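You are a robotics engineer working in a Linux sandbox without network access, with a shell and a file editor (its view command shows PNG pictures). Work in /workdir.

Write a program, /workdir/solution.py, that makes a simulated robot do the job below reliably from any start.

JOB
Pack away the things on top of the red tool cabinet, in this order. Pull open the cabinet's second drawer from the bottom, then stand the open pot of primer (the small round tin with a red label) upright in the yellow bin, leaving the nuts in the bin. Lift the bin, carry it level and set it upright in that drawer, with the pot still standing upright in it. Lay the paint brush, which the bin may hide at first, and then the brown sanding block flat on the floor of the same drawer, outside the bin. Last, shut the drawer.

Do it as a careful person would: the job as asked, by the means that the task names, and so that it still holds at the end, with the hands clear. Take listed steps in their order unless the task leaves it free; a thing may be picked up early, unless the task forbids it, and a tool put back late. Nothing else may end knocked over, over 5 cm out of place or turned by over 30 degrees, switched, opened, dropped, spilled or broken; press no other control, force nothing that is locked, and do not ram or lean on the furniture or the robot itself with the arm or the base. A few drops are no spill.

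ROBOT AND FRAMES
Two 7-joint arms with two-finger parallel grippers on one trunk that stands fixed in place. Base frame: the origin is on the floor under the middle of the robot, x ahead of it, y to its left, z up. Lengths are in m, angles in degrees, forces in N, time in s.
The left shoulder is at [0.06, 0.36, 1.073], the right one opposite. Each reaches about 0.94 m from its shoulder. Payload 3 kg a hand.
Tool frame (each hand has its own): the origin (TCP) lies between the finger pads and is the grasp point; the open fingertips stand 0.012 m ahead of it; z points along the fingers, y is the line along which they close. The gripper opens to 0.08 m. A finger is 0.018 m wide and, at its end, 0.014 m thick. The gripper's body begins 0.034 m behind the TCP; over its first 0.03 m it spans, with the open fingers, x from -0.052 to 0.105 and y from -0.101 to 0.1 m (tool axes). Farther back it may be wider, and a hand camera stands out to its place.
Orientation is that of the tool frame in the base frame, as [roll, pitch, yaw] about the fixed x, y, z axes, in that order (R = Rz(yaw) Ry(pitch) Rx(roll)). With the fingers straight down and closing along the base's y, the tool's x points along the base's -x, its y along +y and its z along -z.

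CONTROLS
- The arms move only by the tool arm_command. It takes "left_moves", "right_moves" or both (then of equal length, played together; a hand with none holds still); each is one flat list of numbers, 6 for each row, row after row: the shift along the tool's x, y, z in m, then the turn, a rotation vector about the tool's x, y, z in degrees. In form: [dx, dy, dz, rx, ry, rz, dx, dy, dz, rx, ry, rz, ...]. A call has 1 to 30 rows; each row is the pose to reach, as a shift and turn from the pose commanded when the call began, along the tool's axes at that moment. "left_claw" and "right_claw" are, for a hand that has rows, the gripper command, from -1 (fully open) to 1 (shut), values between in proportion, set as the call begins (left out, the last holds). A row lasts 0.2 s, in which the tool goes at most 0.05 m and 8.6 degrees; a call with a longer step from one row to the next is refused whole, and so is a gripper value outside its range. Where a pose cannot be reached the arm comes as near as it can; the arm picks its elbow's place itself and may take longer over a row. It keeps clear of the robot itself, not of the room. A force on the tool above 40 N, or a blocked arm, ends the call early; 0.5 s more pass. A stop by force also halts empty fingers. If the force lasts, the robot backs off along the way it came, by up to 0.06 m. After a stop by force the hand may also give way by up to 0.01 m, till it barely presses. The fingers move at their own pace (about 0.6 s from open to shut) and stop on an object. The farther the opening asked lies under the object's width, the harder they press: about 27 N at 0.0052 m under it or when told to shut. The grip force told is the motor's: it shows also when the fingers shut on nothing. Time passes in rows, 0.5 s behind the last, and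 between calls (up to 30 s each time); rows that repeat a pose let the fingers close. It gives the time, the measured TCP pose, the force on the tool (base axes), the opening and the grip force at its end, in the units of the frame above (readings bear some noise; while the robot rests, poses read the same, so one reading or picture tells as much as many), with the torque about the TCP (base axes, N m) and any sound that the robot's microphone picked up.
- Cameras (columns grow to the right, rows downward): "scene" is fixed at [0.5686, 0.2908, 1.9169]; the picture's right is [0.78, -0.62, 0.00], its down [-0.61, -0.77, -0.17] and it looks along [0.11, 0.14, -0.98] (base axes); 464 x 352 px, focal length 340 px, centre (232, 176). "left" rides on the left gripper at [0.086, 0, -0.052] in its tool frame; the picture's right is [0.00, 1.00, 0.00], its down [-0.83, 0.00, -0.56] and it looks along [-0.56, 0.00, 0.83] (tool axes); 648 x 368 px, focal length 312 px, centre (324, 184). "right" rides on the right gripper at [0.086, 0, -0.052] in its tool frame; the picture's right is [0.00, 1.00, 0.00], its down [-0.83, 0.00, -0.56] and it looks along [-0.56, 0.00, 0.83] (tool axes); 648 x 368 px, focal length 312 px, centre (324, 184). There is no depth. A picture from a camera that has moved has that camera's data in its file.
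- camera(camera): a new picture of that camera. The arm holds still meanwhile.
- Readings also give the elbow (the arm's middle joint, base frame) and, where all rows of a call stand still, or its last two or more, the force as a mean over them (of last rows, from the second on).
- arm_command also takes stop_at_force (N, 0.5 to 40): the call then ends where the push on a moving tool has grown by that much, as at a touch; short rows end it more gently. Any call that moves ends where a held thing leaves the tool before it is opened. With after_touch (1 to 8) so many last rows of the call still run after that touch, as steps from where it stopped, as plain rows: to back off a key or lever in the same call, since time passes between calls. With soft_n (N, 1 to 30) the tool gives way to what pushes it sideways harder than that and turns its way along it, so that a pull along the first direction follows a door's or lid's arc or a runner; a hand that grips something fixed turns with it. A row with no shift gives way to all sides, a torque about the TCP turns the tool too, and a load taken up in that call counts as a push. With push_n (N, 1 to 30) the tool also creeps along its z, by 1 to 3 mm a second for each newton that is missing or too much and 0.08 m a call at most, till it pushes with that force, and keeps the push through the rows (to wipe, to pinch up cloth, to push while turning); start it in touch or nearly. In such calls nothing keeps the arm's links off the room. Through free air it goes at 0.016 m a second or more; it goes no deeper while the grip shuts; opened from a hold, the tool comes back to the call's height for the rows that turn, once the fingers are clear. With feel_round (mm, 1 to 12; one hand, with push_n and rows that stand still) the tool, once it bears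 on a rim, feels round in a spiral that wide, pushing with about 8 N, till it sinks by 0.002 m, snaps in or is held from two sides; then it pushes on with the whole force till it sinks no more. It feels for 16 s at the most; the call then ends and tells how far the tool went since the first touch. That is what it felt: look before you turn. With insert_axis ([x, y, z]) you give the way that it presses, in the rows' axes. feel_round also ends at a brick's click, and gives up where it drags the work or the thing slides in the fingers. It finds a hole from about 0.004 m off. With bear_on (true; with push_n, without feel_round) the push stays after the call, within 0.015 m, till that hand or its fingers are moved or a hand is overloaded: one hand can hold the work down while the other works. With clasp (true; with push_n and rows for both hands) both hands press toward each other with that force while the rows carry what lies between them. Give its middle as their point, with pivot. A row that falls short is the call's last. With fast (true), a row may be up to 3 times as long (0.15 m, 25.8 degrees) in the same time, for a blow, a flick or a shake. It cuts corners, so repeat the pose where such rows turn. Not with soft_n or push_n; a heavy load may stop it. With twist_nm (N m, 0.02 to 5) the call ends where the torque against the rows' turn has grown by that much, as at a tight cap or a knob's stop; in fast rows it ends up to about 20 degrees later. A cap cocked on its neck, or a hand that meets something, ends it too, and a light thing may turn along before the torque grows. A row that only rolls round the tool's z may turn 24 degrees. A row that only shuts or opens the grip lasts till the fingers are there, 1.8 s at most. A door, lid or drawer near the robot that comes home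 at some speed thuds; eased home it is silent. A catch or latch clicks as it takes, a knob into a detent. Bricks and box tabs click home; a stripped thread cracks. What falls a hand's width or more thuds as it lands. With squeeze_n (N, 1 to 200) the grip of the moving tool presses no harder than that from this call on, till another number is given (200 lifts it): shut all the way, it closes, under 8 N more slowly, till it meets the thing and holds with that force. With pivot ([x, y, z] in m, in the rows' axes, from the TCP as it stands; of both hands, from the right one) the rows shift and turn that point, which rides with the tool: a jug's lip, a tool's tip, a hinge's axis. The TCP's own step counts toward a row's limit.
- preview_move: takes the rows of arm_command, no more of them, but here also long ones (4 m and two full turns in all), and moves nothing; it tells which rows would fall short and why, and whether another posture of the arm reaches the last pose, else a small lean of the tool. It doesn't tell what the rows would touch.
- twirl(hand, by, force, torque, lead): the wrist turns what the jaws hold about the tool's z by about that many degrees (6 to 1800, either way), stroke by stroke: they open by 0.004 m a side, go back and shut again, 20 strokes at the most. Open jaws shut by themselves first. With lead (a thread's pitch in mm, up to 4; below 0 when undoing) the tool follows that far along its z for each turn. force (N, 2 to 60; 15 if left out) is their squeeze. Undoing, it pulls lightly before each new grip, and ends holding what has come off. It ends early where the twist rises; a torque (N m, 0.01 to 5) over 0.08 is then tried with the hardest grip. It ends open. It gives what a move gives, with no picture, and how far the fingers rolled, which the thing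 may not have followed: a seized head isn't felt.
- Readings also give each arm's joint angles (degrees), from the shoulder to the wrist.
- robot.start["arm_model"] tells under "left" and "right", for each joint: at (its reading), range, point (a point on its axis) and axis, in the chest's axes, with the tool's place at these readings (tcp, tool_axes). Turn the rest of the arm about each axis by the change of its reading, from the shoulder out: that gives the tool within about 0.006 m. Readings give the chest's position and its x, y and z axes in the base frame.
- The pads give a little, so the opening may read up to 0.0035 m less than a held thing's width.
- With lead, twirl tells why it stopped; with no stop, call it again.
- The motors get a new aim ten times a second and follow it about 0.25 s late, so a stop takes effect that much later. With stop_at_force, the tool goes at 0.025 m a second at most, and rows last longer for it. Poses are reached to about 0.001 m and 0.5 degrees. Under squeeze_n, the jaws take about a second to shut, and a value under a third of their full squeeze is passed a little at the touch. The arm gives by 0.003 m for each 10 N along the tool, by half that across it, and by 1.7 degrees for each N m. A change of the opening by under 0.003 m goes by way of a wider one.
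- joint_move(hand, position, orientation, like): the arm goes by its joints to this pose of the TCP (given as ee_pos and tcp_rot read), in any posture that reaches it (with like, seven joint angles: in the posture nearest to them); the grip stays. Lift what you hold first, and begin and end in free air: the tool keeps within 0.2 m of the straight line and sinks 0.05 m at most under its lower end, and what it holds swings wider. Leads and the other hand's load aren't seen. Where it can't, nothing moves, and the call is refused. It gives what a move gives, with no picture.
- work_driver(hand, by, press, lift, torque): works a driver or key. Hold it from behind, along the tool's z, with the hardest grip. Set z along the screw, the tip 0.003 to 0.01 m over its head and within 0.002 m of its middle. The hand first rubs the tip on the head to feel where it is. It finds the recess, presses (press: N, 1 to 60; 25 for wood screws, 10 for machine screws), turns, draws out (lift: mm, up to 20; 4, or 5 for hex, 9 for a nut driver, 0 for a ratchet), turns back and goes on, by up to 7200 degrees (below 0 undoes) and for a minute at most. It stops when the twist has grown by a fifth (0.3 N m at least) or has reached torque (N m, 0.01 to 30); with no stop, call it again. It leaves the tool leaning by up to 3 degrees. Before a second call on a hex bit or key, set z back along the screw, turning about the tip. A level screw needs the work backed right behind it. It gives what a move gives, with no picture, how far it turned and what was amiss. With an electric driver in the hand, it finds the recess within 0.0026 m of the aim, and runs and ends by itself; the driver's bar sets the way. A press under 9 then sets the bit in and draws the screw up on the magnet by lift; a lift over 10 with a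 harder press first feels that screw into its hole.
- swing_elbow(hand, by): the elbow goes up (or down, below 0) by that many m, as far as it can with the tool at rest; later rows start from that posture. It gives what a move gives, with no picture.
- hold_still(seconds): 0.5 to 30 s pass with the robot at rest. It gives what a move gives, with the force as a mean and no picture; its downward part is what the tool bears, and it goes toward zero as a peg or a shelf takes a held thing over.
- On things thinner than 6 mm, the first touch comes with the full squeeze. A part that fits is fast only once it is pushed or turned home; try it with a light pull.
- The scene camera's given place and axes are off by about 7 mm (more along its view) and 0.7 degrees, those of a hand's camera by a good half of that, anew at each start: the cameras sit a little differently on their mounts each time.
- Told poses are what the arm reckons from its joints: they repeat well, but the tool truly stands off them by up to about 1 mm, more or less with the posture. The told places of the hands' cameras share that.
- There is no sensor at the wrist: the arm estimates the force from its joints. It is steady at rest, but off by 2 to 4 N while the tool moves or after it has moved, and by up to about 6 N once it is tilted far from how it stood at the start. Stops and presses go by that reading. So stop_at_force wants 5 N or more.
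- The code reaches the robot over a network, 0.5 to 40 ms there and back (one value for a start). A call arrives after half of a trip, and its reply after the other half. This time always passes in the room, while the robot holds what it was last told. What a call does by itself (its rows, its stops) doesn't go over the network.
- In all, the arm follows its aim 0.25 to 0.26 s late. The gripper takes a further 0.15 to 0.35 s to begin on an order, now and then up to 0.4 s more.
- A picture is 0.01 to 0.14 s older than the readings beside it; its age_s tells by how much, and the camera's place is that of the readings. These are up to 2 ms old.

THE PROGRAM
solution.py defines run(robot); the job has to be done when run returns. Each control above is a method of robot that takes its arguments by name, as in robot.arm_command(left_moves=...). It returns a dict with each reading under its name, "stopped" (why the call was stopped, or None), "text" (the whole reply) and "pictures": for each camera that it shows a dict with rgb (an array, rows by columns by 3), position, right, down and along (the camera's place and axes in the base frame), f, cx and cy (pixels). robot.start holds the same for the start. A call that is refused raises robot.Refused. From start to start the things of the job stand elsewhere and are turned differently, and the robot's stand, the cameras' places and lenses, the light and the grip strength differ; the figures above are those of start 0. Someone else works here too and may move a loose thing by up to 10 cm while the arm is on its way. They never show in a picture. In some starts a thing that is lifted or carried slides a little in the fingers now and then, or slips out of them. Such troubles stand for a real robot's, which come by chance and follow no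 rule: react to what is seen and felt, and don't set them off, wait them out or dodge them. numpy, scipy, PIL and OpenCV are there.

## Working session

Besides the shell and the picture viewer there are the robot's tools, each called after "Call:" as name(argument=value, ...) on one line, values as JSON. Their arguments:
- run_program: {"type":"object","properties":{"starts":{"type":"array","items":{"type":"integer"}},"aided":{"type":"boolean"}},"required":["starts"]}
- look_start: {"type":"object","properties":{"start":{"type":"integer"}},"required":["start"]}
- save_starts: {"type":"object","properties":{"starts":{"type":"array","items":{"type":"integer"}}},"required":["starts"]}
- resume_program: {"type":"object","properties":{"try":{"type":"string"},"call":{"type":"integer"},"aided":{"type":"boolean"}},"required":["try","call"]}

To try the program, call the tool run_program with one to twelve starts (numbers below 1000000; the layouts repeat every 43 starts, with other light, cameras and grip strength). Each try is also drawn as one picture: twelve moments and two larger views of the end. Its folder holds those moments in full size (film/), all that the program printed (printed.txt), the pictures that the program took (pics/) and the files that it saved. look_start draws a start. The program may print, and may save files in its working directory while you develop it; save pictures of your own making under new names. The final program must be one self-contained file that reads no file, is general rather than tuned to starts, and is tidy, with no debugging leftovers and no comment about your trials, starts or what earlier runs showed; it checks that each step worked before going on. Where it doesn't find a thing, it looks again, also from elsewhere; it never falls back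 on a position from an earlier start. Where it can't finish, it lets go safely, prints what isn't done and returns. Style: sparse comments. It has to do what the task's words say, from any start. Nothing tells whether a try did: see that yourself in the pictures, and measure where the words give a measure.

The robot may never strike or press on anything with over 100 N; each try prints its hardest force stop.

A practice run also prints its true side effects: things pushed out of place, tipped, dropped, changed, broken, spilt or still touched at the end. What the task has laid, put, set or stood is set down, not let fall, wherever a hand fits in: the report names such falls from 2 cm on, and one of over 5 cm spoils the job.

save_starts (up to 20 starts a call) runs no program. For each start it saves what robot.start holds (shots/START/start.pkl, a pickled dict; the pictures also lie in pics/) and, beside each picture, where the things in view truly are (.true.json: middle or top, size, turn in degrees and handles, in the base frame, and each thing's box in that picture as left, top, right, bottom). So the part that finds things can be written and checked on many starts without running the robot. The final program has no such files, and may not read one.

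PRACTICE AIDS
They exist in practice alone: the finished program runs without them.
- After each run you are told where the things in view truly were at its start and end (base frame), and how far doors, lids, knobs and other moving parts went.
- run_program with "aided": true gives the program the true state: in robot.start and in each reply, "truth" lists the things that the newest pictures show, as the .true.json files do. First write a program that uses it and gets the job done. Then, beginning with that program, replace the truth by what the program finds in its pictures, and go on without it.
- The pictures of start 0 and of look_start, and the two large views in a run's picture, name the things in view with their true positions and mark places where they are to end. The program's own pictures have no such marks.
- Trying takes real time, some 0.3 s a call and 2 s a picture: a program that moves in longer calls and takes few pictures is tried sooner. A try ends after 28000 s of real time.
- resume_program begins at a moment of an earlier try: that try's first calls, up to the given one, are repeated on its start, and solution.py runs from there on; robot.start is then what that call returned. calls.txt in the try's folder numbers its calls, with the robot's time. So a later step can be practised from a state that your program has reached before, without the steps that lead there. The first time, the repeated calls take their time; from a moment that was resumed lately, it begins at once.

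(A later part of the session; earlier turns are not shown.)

```bash
cd /workdir && cat dev/p1_kin.py dev/p2_plan.py dev/p5_view.py
```

```text
# ---------------------------------------------------------------- the arms

LINKS = [(0, 0, 0), (0, 0, -1), (0, .316, 1), (.0825, 0, 1), (-.0825, .384, -1), (0, 0, 1), (.088, 0, 1)]
SIGN = np.array([1, 1, 1, -1, 1, -1, 1])
ZERO = np.array([0, 0, 0, 0, 0, 180, 45])
TOOL = shift(z=0.207) @ turn("z", 135)
MIRROR = np.diag([1.0, -1.0, 1.0, 1.0])
LINK_BALLS = [
    [(0, -.075, 0, .062), (0, -.03, 0, .064), (0, 0, -.11, .065), (0, 0, -.17, .065)],
    [(0, 0, .03, .064), (0, 0, .075, .062), (0, -.06, .025, .06), (0, -.12, 0, .06), (0, -.175, 0, .06)],
    [(0, 0, -.09, .062), (.03, .02, -.05, .06), (.082, .06, 0, .058), (.082, .025, 0, .058)],
    [(0, 0, .025, .058), (0, 0, .06, .058), (-.082, .1, 0, .06), (-.045, .055, .015, .06)],
    [(0, 0, -.22, .06), (0, .04, -.18, .052), (0, .075, -.135, .036), (0, .085, -.095, .036),
     (0, .09, -.055, .04), (0, .082, 0, .052), (0, .035, 0, .052)],
    [(0, 0, -.005, .054), (.045, .02, 0, .052), (.088, .038, 0, .052), (.088, -.012, 0, .05)],
    [(0, 0, .075, .047), (.035, .035, .082, .028), (.052, .052, .085, .022)]]
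HAND_BALLS = np.vstack([
    balls(.022, (0, -.08, -.056), (0, .08, -.056), counts=(1, 9, 1)),
    balls(.032, (0, -.072, -.086), (0, .072, -.086), counts=(1, 5, 1)),
    balls(.013, (-.042, -.009, -.055), (-.042, .009, -.072), counts=(1, 2, 2)),
    [(.094, 0, -.065, .021), (.066, 0, -.075, .012), (.045, 0, -.084, .012)]])
HAND_EDGES = np.vstack([
    balls(.006, (-.014, -.095, -.04), (.014, .095, -.04), counts=(2, 15, 1)),
    balls(.004, (-.048, -.014, -.048), (-.048, .014, -.048), counts=(1, 4, 1)),
    balls(.005, (.085, -.014, -.053), (.1, .014, -.058), counts=(2, 3, 1))])


def finger_balls(opening):
    y = opening / 2
    return np.array([(0, s * (y + dy), z, r) for s in (-1, 1)
                     for dy, z, r in ((.007, .003, .009), (.009, -.01, .011), (.014, -.026, .013))])


class Kinematics:
    """One arm, for batches of joint angles in degrees. The left arm mirrors the right one."""

    def __init__(self, side, start):
        model = start["arm_model"][side]
        self.flip = MIRROR if side == "left" else np.eye(4)
        self.shoulder = np.add(start["chest position"], model["point"][0])
        self.low, self.high = np.transpose(model["range"])

    def frames(self, q):
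        angles = np.radians(np.atleast_2d(q) * SIGN + ZERO)
        c, s = np.cos(angles)[..., None], np.sin(angles)[..., None]
        F = np.zeros((len(angles), 8, 4, 4))
        F[:, :, 3, 3] = 1
        x, y, z = self.flip[:3, :3]
        p = self.shoulder
        for i, (a, d, twist) in enumerate(LINKS):
            if twist:
                y, z = twist * z, -twist * y
            p = p + a * x + d * z
            x, y = c[:, i] * x + s[:, i] * y, c[:, i] * y - s[:, i] * x
            F[:, i, :3, 0], F[:, i, :3, 1], F[:, i, :3, 2], F[:, i, :3, 3] = x, y, z, p
        F[:, 7] = F[:, 6] @ TOOL @ self.flip
        return F

    def tool(self, q):
        return self.frames(q)[0, 7]

    def postures(self, T, count=48):
        """All postures that reach T, for a spread of angles of the last joint."""
        T = self.flip @ shift(*-self.shoulder) @ T @ self.flip @ inv(TOOL)
        q7 = np.radians(np.linspace(self.low[6] + 3, self.high[6] - 3, count) + ZERO[6])
        q7, branch = np.tile(q7, 2), np.repeat([1, -1], count)
        c, s = np.cos(q7)[:, None], np.sin(q7)[:, None]
        x6, z6 = c * T[:3, 0] - s * T[:3, 1], s * T[:3, 0] + c * T[:3, 1]
        y6 = -T[:3, 2]
        w = .088 * x6 - T[:3, 3]
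        upper, fore = np.hypot(.316, .0825), np.hypot(.384, .0825)
        with np.errstate(invalid="ignore", divide="ignore"):
            inner = np.arccos((upper ** 2 + fore ** 2 - (w * w).sum(1)) / (2 * upper * fore))
            q4 = inner - np.pi - np.arctan2(.0825, .316) - np.arctan2(.0825, .384)
            across = .0825 - .0825 * np.cos(q4) - .316 * np.sin(q4)
            along = .0825 * np.sin(q4) - .316 * np.cos(q4) - .384
            wx, wy = (w * x6).sum(1), w @ y6
            q6 = np.arctan2(wx, wy) + branch * np.arccos(along / np.hypot(wx, wy))
            q6 = (q6 + np.pi / 3) % (2 * np.pi) - np.pi / 3
            c, s = np.cos(q6)[:, None], np.sin(q6)[:, None]
            x5, z5, y5 = c * x6 - s * y6, s * x6 + c * y6, -z6
            q5 = -np.arctan2((w * y5).sum(1) / across, (w * x5).sum(1) / across)
        c, s = np.cos(q5)[:, None], np.sin(q5)[:, None]
        x4, z4 = c * x5 - s * y5, -s * x5 - c * y5
        c, s = np.cos(q4)[:, None], np.sin(q4)[:, None]
        x3, z3, y3 = c * x4 - s * z5, s * x4 + c * z5, -z4
        found = []
        for k in (1, -1):
            q1 = np.arctan2(k * z3[:, 1], k * z3[:, 0])
            q3 = np.arctan2(k * y3[:, 2], -k * x3[:, 2])
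            found.append(np.column_stack([q1, k * np.arccos(np.clip(z3[:, 2], -1, 1)), q3, q4, q5, q6, q7]))
        q = (np.degrees(np.vstack(found)) - ZERO) * SIGN
        return q[self.slack(q) > 2]

    def slack(self, q):
        return np.minimum(q - self.low, self.high - q).min(-1)

    def jacobian(self, F):
        axes = F[:, :7, :3, 2] * (SIGN * self.flip[1, 1])[:, None]
        J = np.concatenate([np.cross(axes, F[:, 7:, :3, 3] - F[:, :7, :3, 3]), 0.3 * axes], 2)
        return J.transpose(0, 2, 1)

    def settle(self, q, T, rounds=4):
        """Newton steps from the postures q to the pose T: the new postures, and which of them arrived."""
        for k in range(rounds + 1):
            F = self.frames(q)
            spin = np.cross(F[:, 7, :3, :3], T[:3, :3], axis=-2).sum(-1) / 2
            error = np.hstack([T[:3, 3] - F[:, 7, :3, 3], 0.3 * spin])
            if k == rounds:
                return q, np.linalg.norm(error, axis=1) < 4e-4
            J = self.jacobian(F)
            Jt = J.transpose(0, 2, 1)
            dq = np.degrees(Jt @ np.linalg.solve(J @ Jt + 2e-5 * np.eye(6), error[..., None]))[..., 0]
            q = q + dq / np.maximum(1, np.abs(dq).max(1, keepdims=True) / 20)

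    def self_motion(self, q):
        return np.linalg.svd(self.jacobian(self.frames(q)))[2][:, -1]

    def body(self, q, extra):
        """Centres of the balls of the arm's links and of the balls `extra` that ride with the tool."""
        F = self.frames(q)
        parts = [np.array(b) for b in LINK_BALLS] + [extra]
        centres = [(F[:, i, :3, :3] @ b[:, :3].T + F[:, i, :3, 3:]) for i, b in enumerate(parts)]
        link = np.concatenate([np.full(len(b), i) for i, b in enumerate(parts)])
        return np.concatenate(centres, 2).transpose(0, 2, 1), np.concatenate([b[:, 3] for b in parts]), link


# ---------------------------------------------------------------- planning round obstacles

def block(T, low, high, radius=0.0):
    """An upright box between two corners of the frame T, its plan grown by a radius."""
    low, high = np.array(low, float), np.array(high, float)
    return (*apply(T, (low + high) / 2), T[0, 0], T[1, 0], *(high - low) / 2, radius)


def distance(points, box):
    x, y, z, c, s, hx, hy, hz, radius = box
    dx, dy = points[..., 0] - x, points[..., 1] - y
    a, b = np.abs(c * dx + s * dy) - hx, np.abs(c * dy - s * dx) - hy
    plan = np.hypot(np.maximum(a, 0), np.maximum(b, 0)) + np.minimum(np.maximum(a, b), 0) - radius
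    height = np.abs(points[..., 2] - z) - hz
    return np.hypot(np.maximum(plan, 0), np.maximum(height, 0)) + np.minimum(np.maximum(plan, height), 0)


def clearance(poses, body, boxes):
    """For each pose of a body of balls, its least gap to the boxes, up to 0.05."""
    poses = np.reshape(poses, (-1, 4, 4))
    centres = body[:, :3] @ poses[:, :3, :3].transpose(0, 2, 1) + poses[:, None, :3, 3]
    middle = centres.mean(1)
    spread = (np.linalg.norm(body[:, :3] - body[:, :3].mean(0), axis=1) + body[:, 3]).max()
    gaps = np.full(len(poses), .05)
    for box in boxes:
        near = distance(middle, box) < spread + gaps
        if near.any():
            gaps[near] = np.minimum(gaps[near], (distance(centres[near], box) - body[:, 3]).min(1))
    return gaps


def strain(spare, ample=0.06):
    return (1 - np.clip(spare / ample, 0, 1)) ** 2


STAND = [block(pose(), (-.25, -.5, .695), (.168, .5, .742)),
         block(pose(), (0, 0, 0), (0, 0, .7), .08),
         block(pose(), (0, 0, 0), (0, 0, .08), .22),
         block(pose(), (-.2, 0, .7), (-.06, 0, 2.0), .055),
         block(pose(), (-.03, .36, .7), (.06, .36, .87), .085),
         block(pose(), (-.03, -.36, .7), (.06, -.36, .87), .085)]


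class Space:
    """Where one arm, with the given balls riding on its tool, is free to go."""

    def __init__(self, kin, boxes, other_arm, riding):
        self.kin, self.boxes, self.other_arm, self.riding = kin, boxes, other_arm, riding
        self.rng = np.random.default_rng(0)

    def room(self, q):
        """Spare distance of each posture; below zero it is not allowed."""
        q = np.atleast_2d(q)
        if not len(q):
            return np.zeros(0)
        centres, radii, link = self.kin.body(q, self.riding)
        radii = radii + np.where(link < 6, .012, np.where(link == 6, .005, 0))
        spare = np.minimum(0.08, (self.kin.slack(q) - 3) / 200)
        spare = np.minimum(spare, np.minimum(q[:, 3] - 31, 162 - q[:, 3]) / 200)
        middle = (centres.max(0) + centres.min(0)) / 2
        spread = np.linalg.norm(centres - middle, axis=2).max(0) + radii + 0.08
        for box, first in [(b, 0) for b in self.boxes] + [(b, 2) for b in STAND]:
            near = (distance(middle, box) < spread) & (link >= first)
            if near.any():
                spare = np.minimum(spare, (distance(centres[:, near], box) - radii[near]).min(1))
        apart = np.linalg.norm(middle[:, None] - self.other_arm[:, :3], axis=2) - self.other_arm[:, 3]
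        i, j = np.nonzero(apart < spread[:, None] + .025)
        if len(i):
            d = np.linalg.norm(centres[:, i] - self.other_arm[j, :3], axis=2)
            spare = np.minimum(spare, (d - radii[i] - self.other_arm[j, 3] - .025).min(1))
        forearm = (link == 4) & (np.cumsum(link == 4) <= 3)
        for a, b, extra in ((link <= 1, link >= 5, 0.0), (forearm, link == 7, -.01)):
            A, B = centres[:, a], centres[:, b]
            d2 = (A * A).sum(2)[:, :, None] + (B * B).sum(2)[:, None] - 2 * A @ B.transpose(0, 2, 1)
            d = np.sqrt(np.maximum(d2, 0)) - radii[a][:, None] - radii[b] - extra
            spare = np.minimum(spare, d.min((1, 2)))
        return spare

    def postures(self, T, count=72):
        q = self.kin.postures(T, count)
        return q[self.room(q) > 0]

    def best_room(self, *poses):
        """The room of the best posture at the tightest of some tool poses."""
        options = [self.kin.postures(T, 30) for T in poses]
        return min(self.room(q).max() for q in options) if all(map(len, options)) else -1.0

    def follow(self, starts, path, free=(), width=16):
        """Beam search for postures along a path of tool poses: the best cost and trail, or None.

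        The elbow may be steered at the indices in `free`; elsewhere it moves as little as it can."""
        q = np.atleast_2d(starts)
        cost, trails = np.zeros(len(q)), q[:, None]
        for i, T in enumerate(path[1:], 1):
            if not len(q):
                break
            drift = self.kin.self_motion(q)
            steps = (0, -7, 7) if i in free else (0,)
            parent = np.tile(np.arange(len(q)), len(steps))
            new, arrived = self.kin.settle(np.vstack([q + s * drift for s in steps]), T)
            change = np.linalg.norm(new - q[parent], axis=1)
            keep = arrived & (change < 32)
            new, parent, change = new[keep], parent[keep], change[keep]
            spare = self.room(new)
            total = cost[parent] + (strain(spare) + 2 * strain(spare, .012) + (change / 25) ** 2) / len(path)
            order = np.argsort(total)
            order = order[spare[order] > 0]
            cell = 9.0
            while True:
                distinct = np.sort(np.unique(np.floor(new[order] / cell), axis=0, return_index=True)[1])
                if len(distinct) <= width or cell > 100:
                    break
                cell *= 1.4
            order = order[distinct][:width]
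            q, cost = new[order], total[order]
            trails = np.concatenate([trails[parent[order]], q[:, None]], 1)
        return (cost[0], trails[0]) if len(q) else None

    def retrace(self, trail, path):
        """The same as follow, by bending the trail of a path that was nearly the same."""
        guide = trail[np.linspace(0, len(trail) - 1, len(path)).round().astype(int)]
        q, arrived = map(np.concatenate, zip(*(self.kin.settle(g[None], T, 6) for g, T in zip(guide, path))))
        spare = self.room(q)
        return (strain(spare).mean(), q) if arrived.all() and spare.min() > -.003 else None

    def line(self, a, b):
        sweep = np.radians(np.abs(b - a)) @ [.8, .8, .55, .55, .28, .28, .16]
        return np.linspace(a, b, int(sweep / 0.025) + 2)

    def route(self, start, goals, effort=500):
        """A free way in joint space to one of the goals, as a list of postures, or None."""
        goals = np.atleast_2d(goals)
        goals = goals[np.argsort(np.linalg.norm(goals - start, axis=1))]
        ends = np.vstack([start, goals])
        allowance = np.minimum(self.room(ends) - .003, .012)

        def free(a, b):
            q = self.line(a, b)
            need = (allowance + np.linalg.norm(q[:, None] - ends, axis=2) / 1500).min(1)
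            good = self.room(q) >= np.minimum(need, .012)
            return q, len(q) if good.all() else int(np.argmin(good))

        def joined(a, b):
            q, n = free(a, b)
            return n == len(q)

        def grow(tree, target):
            nodes, parents = tree
            i = int(np.argmin(np.linalg.norm(np.array(nodes) - target, axis=1)))
            q, n = free(nodes[i], target)
            if n < len(q) and n < 5:
                return False, False
            nodes.append(q[-1] if n == len(q) else q[n - 3])
            parents.append(i)
            return True, n == len(q)

        def trail(tree):
            i, out = len(tree[0]) - 1, []
            while i >= 0:
                out.append(tree[0][i])
                i = tree[1][i]
            return out

        for goal in goals[:3]:
            if joined(start, goal):
                return [start, goal]
        trees = ([start], [-1]), (list(goals), [-1] * len(goals))
        for k in range(effort):
            a, b = trees[k % 2], trees[1 - k % 2]
            centre = a[0][self.rng.integers(len(a[0]))]
            target = np.clip(centre + self.rng.normal(0, 28, 7), self.kin.low + 8, self.kin.high - 8)
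            if grow(a, target)[0] and grow(b, a[0][-1])[1]:
                way = trail(trees[0])[::-1] + trail(trees[1])[1:]
                break
        else:
            return None
        for _ in range(60):
            if len(way) < 3:
                break
            i, j = np.sort(self.rng.choice(len(way) - 1, 2, replace=False))
            a = way[i] + (way[i + 1] - way[i]) * self.rng.choice([0, self.rng.random()])
            b = way[j + 1] + (way[j] - way[j + 1]) * self.rng.choice([0, self.rng.random()])
            if joined(a, b):
                way = way[:i + 1] + [a, b] + way[j + 1:]
                way = way[:1] + [q for p, q in zip(way, way[1:]) if np.abs(p - q).max() > 1e-6]
        return way



# ---------------------------------------------------------------- pictures

def climb(score, start, steps, rounds=5):
    """Pattern search for a nearby maximum, halving the steps each round. Gives the score and the place."""
    x, moves = np.array(start, float), np.diag(steps).astype(float)
    best = score(x)
    for _ in range(rounds):
        for _ in range(12):
            before = x
            for move in moves:
                for trial in (x + move, x - move):
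                    if (value := score(trial)) > best:
                        best, x = value, trial
                        break
            if x is before:
                break
            if (value := score(2 * x - before)) > best:
                best, x = value, 2 * x - before
        moves /= 2
    return best, x


def nudge(x):
    """A small pose from a shift and a rotation vector in degrees."""
    return pose(x[:3], Rotation.from_rotvec(x[3:], degrees=True).as_matrix())


def pick(image, pixels):
    """Values of an image between its pixels; zero outside."""
    grid = np.reshape(pixels, (-1, pixels.shape[-2], 2)).astype(np.float32)
    return cv2.remap(image, grid, None, cv2.INTER_LINEAR).reshape(pixels.shape[:-1] + image.shape[2:])


class View:
    """One picture, sorted into colours, with what is known to block its rays."""

    def __init__(self, picture, correction=np.eye(4)):
        self.f, self.centre = picture["f"], np.array([picture["cx"], picture["cy"]])
        self.place(camera_pose(picture) @ correction)
        self.rgb = cv2.GaussianBlur(picture["rgb"].astype(np.float32), (0, 0), .7)
        self.light = self.rgb.mean(2)
        r, g, b = np.log(self.rgb + 6).transpose(2, 0, 1)
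        warm, sallow = r - g, g - b
        plain = (np.hypot(warm, sallow) < .2) & (self.light > 25) & (self.light < 100)
        if plain.mean() > .03:
            warm, sallow = warm - np.median(warm[plain]), sallow - np.median(sallow[plain])
        hue, chroma = np.degrees(np.arctan2(sallow, warm)), np.hypot(warm, sallow)
        self.colours = np.select([(np.abs(hue) < 28) & (chroma > .22),
                                  (hue > 35) & (hue < 71) & (chroma > .22) & (self.light > 55),
                                  (hue >= 71) & (hue < 110) & (chroma > .36),
                                  self.light > 110], [RED, TAN, YELLOW, PALE], DARK)
        self.redness = np.clip(warm / .35 - .3, 0, 1) * (np.abs(hue) < 35) * self.rgb[..., 0] / 200
        self.depth = np.full(self.light.shape, 9.0, np.float32)

    def place(self, T):
        self.T, self.back, self.eye = T, inv(T), T[:3, 3]

    def pixels(self, points):
        local = apply(self.back, points)
        return local[..., :2] / np.maximum(local[..., 2:], .01) * self.f + self.centre

    def rays(self, pixels=None):
        if pixels is None:
            pixels = np.indices(self.light.shape)[::-1].transpose(1, 2, 0)
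        return unit(np.insert((pixels - self.centre) / self.f, 2, 1.0, -1)) @ self.T[:3, :3].T

    def lift(self, pixels, z):
        rays = self.rays(pixels)
        return self.eye + rays * (z - self.eye[2]) / rays[..., 2:]

    def hide(self, boxes=(), body=()):
        """Notes how far each ray gets before it meets one of the boxes or balls."""
        rays = self.rays().astype(np.float32)
        for x, y, z, c, s, hx, hy, hz, radius in boxes:
            R = np.array([[c, -s, 0], [s, c, 0], [0, 0, 1]], np.float32)
            pace = 1 / (np.tensordot(R.T, rays, (1, 2)) + 1e-9)
            middle = (((x, y, z) - self.eye) @ R).astype(np.float32)[:, None, None] * pace
            half = np.float32([hx + radius, hy + radius, hz])[:, None, None] * np.abs(pace)
            near, far = (middle - half).max(0), (middle + half).min(0)
            self.depth = np.where((near > 0) & (near < far), np.minimum(self.depth, near), self.depth)
        for *centre, radius in body:
            to = np.float32(centre - self.eye)
            if to @ to > radius ** 2:
                self.depth[rays @ to > np.sqrt(to @ to - radius ** 2)] = 0

    def cover(self, thing, T):
        margin = 2 * int(.004 * self.f / np.linalg.norm(apply(T, UP * thing.height) - self.eye)) + 3
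        self.depth[cv2.dilate(self.stencil([thing.balls()[:, :3]] + thing.outline(), T), np.ones((margin, margin))) > 0] = 0

    def shows(self, points):
        return pick(self.depth, self.pixels(points)) > np.linalg.norm(points - self.eye, axis=-1) - .02

    def window(self, area, height):
        """The pixels that can show a thing of this height which stands in an area."""
        rays, window = self.rays(), np.zeros(self.light.shape, bool)
        for z in np.linspace(.002, height, 2 + int(height / .02)):
            reach = (area.T[2, 3] + z - self.eye[2]) / np.minimum(rays[..., 2], -1e-6)
            local = apply(inv(area.T), self.eye + reach[..., None] * rays)
            window |= (reach > 0) & (reach < self.depth) & (np.abs(local[..., :2]) < area.half).all(-1)
        return window

    def outlines(self, parts, T):
        return [cv2.convexHull(np.int32(np.clip(self.pixels(apply(T, part)), -3000, 3000) * 16)) for part in parts]

    def stencil(self, parts, T, scale=1):
        """The outline of some convex parts at a pose, as a mask. With a scale it has room round the picture."""
        mask = np.zeros(self.light.shape, np.uint8)
        for outline in self.outlines(parts, T):
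            cv2.fillConvexPoly(mask, outline // scale + np.int32(self.centre * 16 * (1 - 1 / scale)), 1, shift=4)
        return mask

    def total(self, image, parts, T):
        return cv2.sumElems(cv2.copyTo(image, self.stencil(parts, T)))[0]

    def area_of(self, parts, T):
        return max(1, 9 * int(self.stencil(parts, T, 3).sum()))


def hand_correction(picture, tool, opening):
    """What a hand camera's told pose lacks, from where the edges of the finger pads lie in its picture."""
    view = View(picture)
    light = np.log(view.light + 10)
    shifts = np.array(list(itertools.product(np.arange(-44, 44.1, .5), repeat=2)))[:, None]
    edge = np.vstack([np.linspace((.009, .009, .007), (.009, .009, -.005), 10),
                      np.linspace((.007, .008, -.0055), (-.003, .0083, -.0055), 10)]) + (0, opening / 2, 0)
    corners, found = [], []
    for side in (-1, 1):
        points = apply(tool, edge * (1, side, 1))
        pixels = view.pixels(points) + shifts
        inside = pixels[..., 1] < len(light) - 1
        contrast = sum(np.clip(pick(light, pixels + (side * d, 0)) - pick(light, pixels - (side * d, 0)), -.3, most)
                       for d, most in ((1.2, 1), (4, .4)))
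        corners.append(points[9])
        found.append(pixels[np.argmax((contrast * inside).sum(1) / np.maximum(inside.sum(1), 14)), 9])

    def residuals(x):
        view.place(camera_pose(picture) @ nudge(x))
        return np.concatenate([(view.pixels(corners) - found).ravel() / 1.5, x[:3] / .004, x[3:] / .4])

    fit = least_squares(residuals, np.zeros(6), x_scale=[.004] * 3 + [.4] * 3)
    return nudge(fit.x) if fit.cost < 15 else np.eye(4)
```

```bash
cd /workdir && for d in runs/029_start* runs/031_start*; do echo "$d: $(grep -E '^HELD \w+ bin' $d/log.txt | sed -E 's/HELD (\w+) bin \[[^]]*\] tilt ([0-9]+) slid \[([^]]*)\] w ([0-9.]+).*/\1 t\2 w\4;/' | tail -4 | tr '\n' ' ') F $(grep -B1 -E '^HELD lifted bin' $d/log.txt | grep '#' | tail -1 | sed -E 's/.* w[0-9.]+ ([0-9.]+) q.*/\1/')"; done
```

```text
runs/029_start49: lifted t0 w0.003; advance t180 w0.0;  F 39.9
runs/029_start66: lifted t1 w0.0032; advance t0 w0.0035; advance t1 w0.0035; down t0 w0.0035;  F 33.4
runs/029_start72: lifted t1 w0.0031; advance t1 w0.0036; advance t0 w0.0036; down t0 w0.0036;  F 35.7
runs/029_start78: lifted t3 w0.0039; advance t4 w0.0052; advance t2 w0.0054; down t0 w0.0047;  F 29.1
runs/029_start84: lifted t3 w0.0037; advance t4 w0.005; advance t2 w0.0052; down t0 w0.0046;  F 30.0
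runs/029_start85: lifted t1 w0.0032; advance t1 w0.0035; advance t0 w0.0036; down t0 w0.0035;  F 33.9
runs/031_start101: lifted t7 w0.0049; advance t8 w0.0071; advance t5 w0.0073; down t0 w0.0058;  F 25.8
runs/031_start102: lifted t1 w0.0032; advance t0 w0.0034; advance t0 w0.0034; down t1 w0.0032;  F 37.5
runs/031_start104: lifted t0 w0.0033; advance t0 w0.0033; advance t1 w0.0033; down t1 w0.0033;  F 35.2
runs/031_start87: lifted t7 w0.0052; advance t8 w0.0073; advance t5 w0.0073; down t0 w0.0057;  F 27.4
runs/031_start89: lifted t0 w0.0029; advance t1 w0.0032; advance t1 w0.0032; down t1 w0.0032;  F 39.8
runs/031_start91: lifted t0 w0.0031; advance t1 w0.0031; advance t1 w0.0031; down t0 w0.0035;  F 39.6
runs/031_start93: lifted t8 w0.0055; advance t9 w0.0078; advance t7 w0.0082; down t0 w0.0058;  F 23.0
runs/031_start95: lifted t7 w0.005; advance t7 w0.0068; advance t4 w0.0071; down t0 w0.0058;  F 26.2
runs/031_start96: lifted t2 w0.0034; advance t4 w0.0048; advance t2 w0.0048; down t0 w0.0044;  F 30.5
runs/031_start97: lifted t1 w0.0032; advance t0 w0.0035; advance t1 w0.0035; down t0 w0.0035;  F 35.9
runs/031_start98: lifted t4 w0.0043; advance t6 w0.0059; advance t3 w0.0062; down t0 w0.0051;  F 28.8
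runs/031_start99: lifted t1 w0.0029; advance t1 w0.0029; advance t1 w0.0029; down t1 w0.0029;  F 45.0
```

```bash
cd /workdir && for s in 93 95 101 98 96 99 87; do echo "$s: $(grep -E 'claw=1.0' runs/031_start$s/log.txt | sed -E 's/^ *#[0-9]+ [0-9.]+ ([lr]) .* w([0-9.]+) ([0-9.]+) q.*/\1 \2 \3;/' | tr '\n' ' ')"; done; grep -A12 "PLAN bin" runs/031_start93/log.txt | tail -1;  awk '/PLAN bin/{f=1} /DRAG/{f=0} f' runs/031_start93/log.txt | sed -E 's/ q\[[^]]*\]//' | cut -c1-170 | sed -n 8,32p
```

```text
93: l 0.0265 11.1; l 0.0263 21.7; l 0.0 17.6; l 0.0054 23.1; l 0.003 23.1; l 0.0 18.0; l 0.0506 23.2; l 0.0617 23.2; l 0.0099 12.1; l 0.0098 23.2; l 0.0 18.0; 
95: l 0.0262 12.4; l 0.026 25.0; l 0.0 18.7; l 0.0044 26.3; l 0.0042 26.4; l 0.003 25.4; l 0.0 20.9; l 0.0506 25.7; l 0.0617 26.0; l 0.0098 12.9; l 0.0098 25.9; l 0.0 20.4; 
101: l 0.027 10.8; l 0.0269 25.2; l 0.0 20.6; l 0.0031 26.4; l 0.0056 26.1; l 0.0048 26.0; l 0.0031 25.8; l 0.0505 25.8; l 0.0617 26.4; l 0.0 17.9; 
98: r 0.0261 11.2; r 0.0261 28.9; r 0.0 22.7; r 0.0051 28.9; l 0.0031 29.0; l 0.0 21.8; l 0.0503 28.6; l 0.0616 28.7; l 0.0097 15.4; l 0.0097 28.9; r 0.0 22.6; 
96: l 0.0275 13.1; l 0.0275 30.6; l 0.0 21.6; r 0.0041 30.9; l 0.0051 31.1; l 0.0031 31.3; l 0.0 21.9; l 0.0507 30.7; l 0.0615 30.6; l 0.0099 18.8; l 0.0099 31.0; l 0.0 24.7; 
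99: l 0.0257 11.0; l 0.0252 43.0; l 0.0 30.9; l 0.0029 45.6; l 0.0029 45.0; l 0.0502 45.2; l 0.0614 44.8; l 0.0 34.5; 
87: l 0.0265 10.9; l 0.0263 27.0; l 0.0 21.7; l 0.0036 26.8; l 0.0031 27.4; l 0.0504 27.1; l 0.0616 27.0; l 0.0 21.1; 
  #116 182.5 l arm_c moves=4 claw=1.0 p[0.787, 0.286, 1.062] F[0.4, -0.3, 2.1] T[0.13, 0.14, 0.03] w0.003 23.1 q[-34, 70, 90, 63, -72, 100, -43] 
SEE #111 s pot+ n1.00/0.79/0.24 3mm 0d | bin+ n0.89/0.57 2mm -1d | brush+ n1.00/0.56 4mm 0d | block- n0.78/0.01 1mm 1d
SEE #112 l bin+ n0.88/0.40 2mm -1d
  #113 175.9 l arm_c moves=4 claw=0.25 p[0.786, 0.285, 1.152] F[-0.1, -1.2, 0.0] T[0.04, -0.11, -0.22] w0.0301 0.0 
  #114 177.5 l arm_c moves=2 stop_at_force=8 p[0.786, 0.284, 1.129] F[-0.9, -1.1, 0.2] T[0.03, -0.13, 0.05] w0.0301 0.0 
  #115 180.7 l arm_c moves=4 stop_at_force=8 p[0.787, 0.286, 1.062] F[-1.3, -0.9, 1.8] T[0.25, -0.15, -0.02] w0.0301 0.0 
  #116 182.5 l arm_c moves=4 claw=1.0 p[0.787, 0.286, 1.062] F[0.4, -0.3, 2.1] T[0.13, 0.14, 0.03] w0.003 23.1 
  #117 183.8 l arm_c moves=4 p[0.787, 0.284, 1.082] F[0.5, -1.5, -7.9] T[0.48, -0.23, -0.08] w0.0055 23.0 
HELD lifted bin [0.722, 0.267, 1.032] tilt 8 slid [-0.  4. 13.] w 0.0055 pot tilt 8
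  #119 187.1 l arm_c moves=13 p[0.534, 0.175, 1.105] F[2.1, -0.4, -7.4] T[0.6, -0.18, -0.07] w0.0074 23.1 
  #120 189.0 l arm_c moves=6 p[0.423, 0.12, 1.102] F[-0.7, -1.2, -9.2] T[0.65, -0.37, -0.08] w0.0075 22.7 
  #121 192.2 l arm_c moves=13 p[0.407, 0.126, 0.822] F[-0.2, -1.5, -6.1] T[0.56, -0.15, -0.08] w0.0077 22.8 
  #122 194.2 l arm_c moves=7 p[0.395, 0.127, 0.682] F[0.3, -0.8, -6.6] T[0.59, -0.13, -0.04] w0.0078 23.2 
HELD advance bin [0.395, 0.061, 0.631] tilt 9 slid [ 0. 11. 20.] w 0.0078 pot tilt 9
  #124 196.4 l arm_c moves=8 p[0.396, 0.127, 0.551] F[-1.2, 0.2, -6.1] T[0.44, -0.27, 0.0] w0.0081 22.9 
  #125 197.5 l arm_c moves=2 p[0.395, 0.127, 0.524] F[-0.4, -0.5, -7.4] T[0.53, -0.08, -0.13] w0.0081 23.1 
  #126 198.5 l joint dq 0.7 p[0.395, 0.127, 0.498] F[-0.3, -0.3, -6.7] T[0.54, 0.0, -0.05] w0.0082 22.9 
HELD advance bin [0.395, 0.059, 0.449] tilt 7 slid [ 0. 12. 22.] w 0.0082 pot tilt 7
  #128 200.7 l arm_c moves=9 stop_at_force=12.56 p[0.395, 0.127, 0.47] F[-0.5, -3.5, -4.2] T[0.81, -0.05, -0.03] w0.0058 23.3 STOP row 8: touch
HELD down bin [0.395, 0.054, 0.429] tilt 0 slid [ 0.  6. 14.] w 0.0058 pot tilt 0
  #130 202.5 l arm_c moves=4 claw=0.3 p[0.395, 0.127, 0.47] F[0.1, -1.3, 0.9] T[0.17, -0.09, -0.07] w0.0278 0.0 
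  #131 203.6 l arm_c moves=3 p[0.394, 0.138, 0.528] F[0.4, -2.4, 0.3] T[0.2, 0.03, -0.17] w0.0278 0.0 
  #132 205.3 l joint dq 0.7 p[0.441, 0.269, 0.561] F[-0.5, 0.0, -0.2] T[0.06, -0.14, -0.08] w0.0278 0.0 
  #133 206.5 l joint dq 1.9 p[0.454, 0.403, 0.614] F[-0.7, -1.1, -1.0] T[0.38, -0.25, -0.02] w0.0278 0.0 
  #134 207.7 l joint dq 0.9 p[0.446, 0.504, 0.674] F[0.5, -0.5, -0.4] T[0.25, -0.04, -0.15] w0.0278 0.1 
  #135 208.8 l joint dq 0.6 p[0.415, 0.588, 0.744] F[2.6, 0.4, 0.6] T[0.02, 0.06, -0.03] w0.0278 0.1 
```

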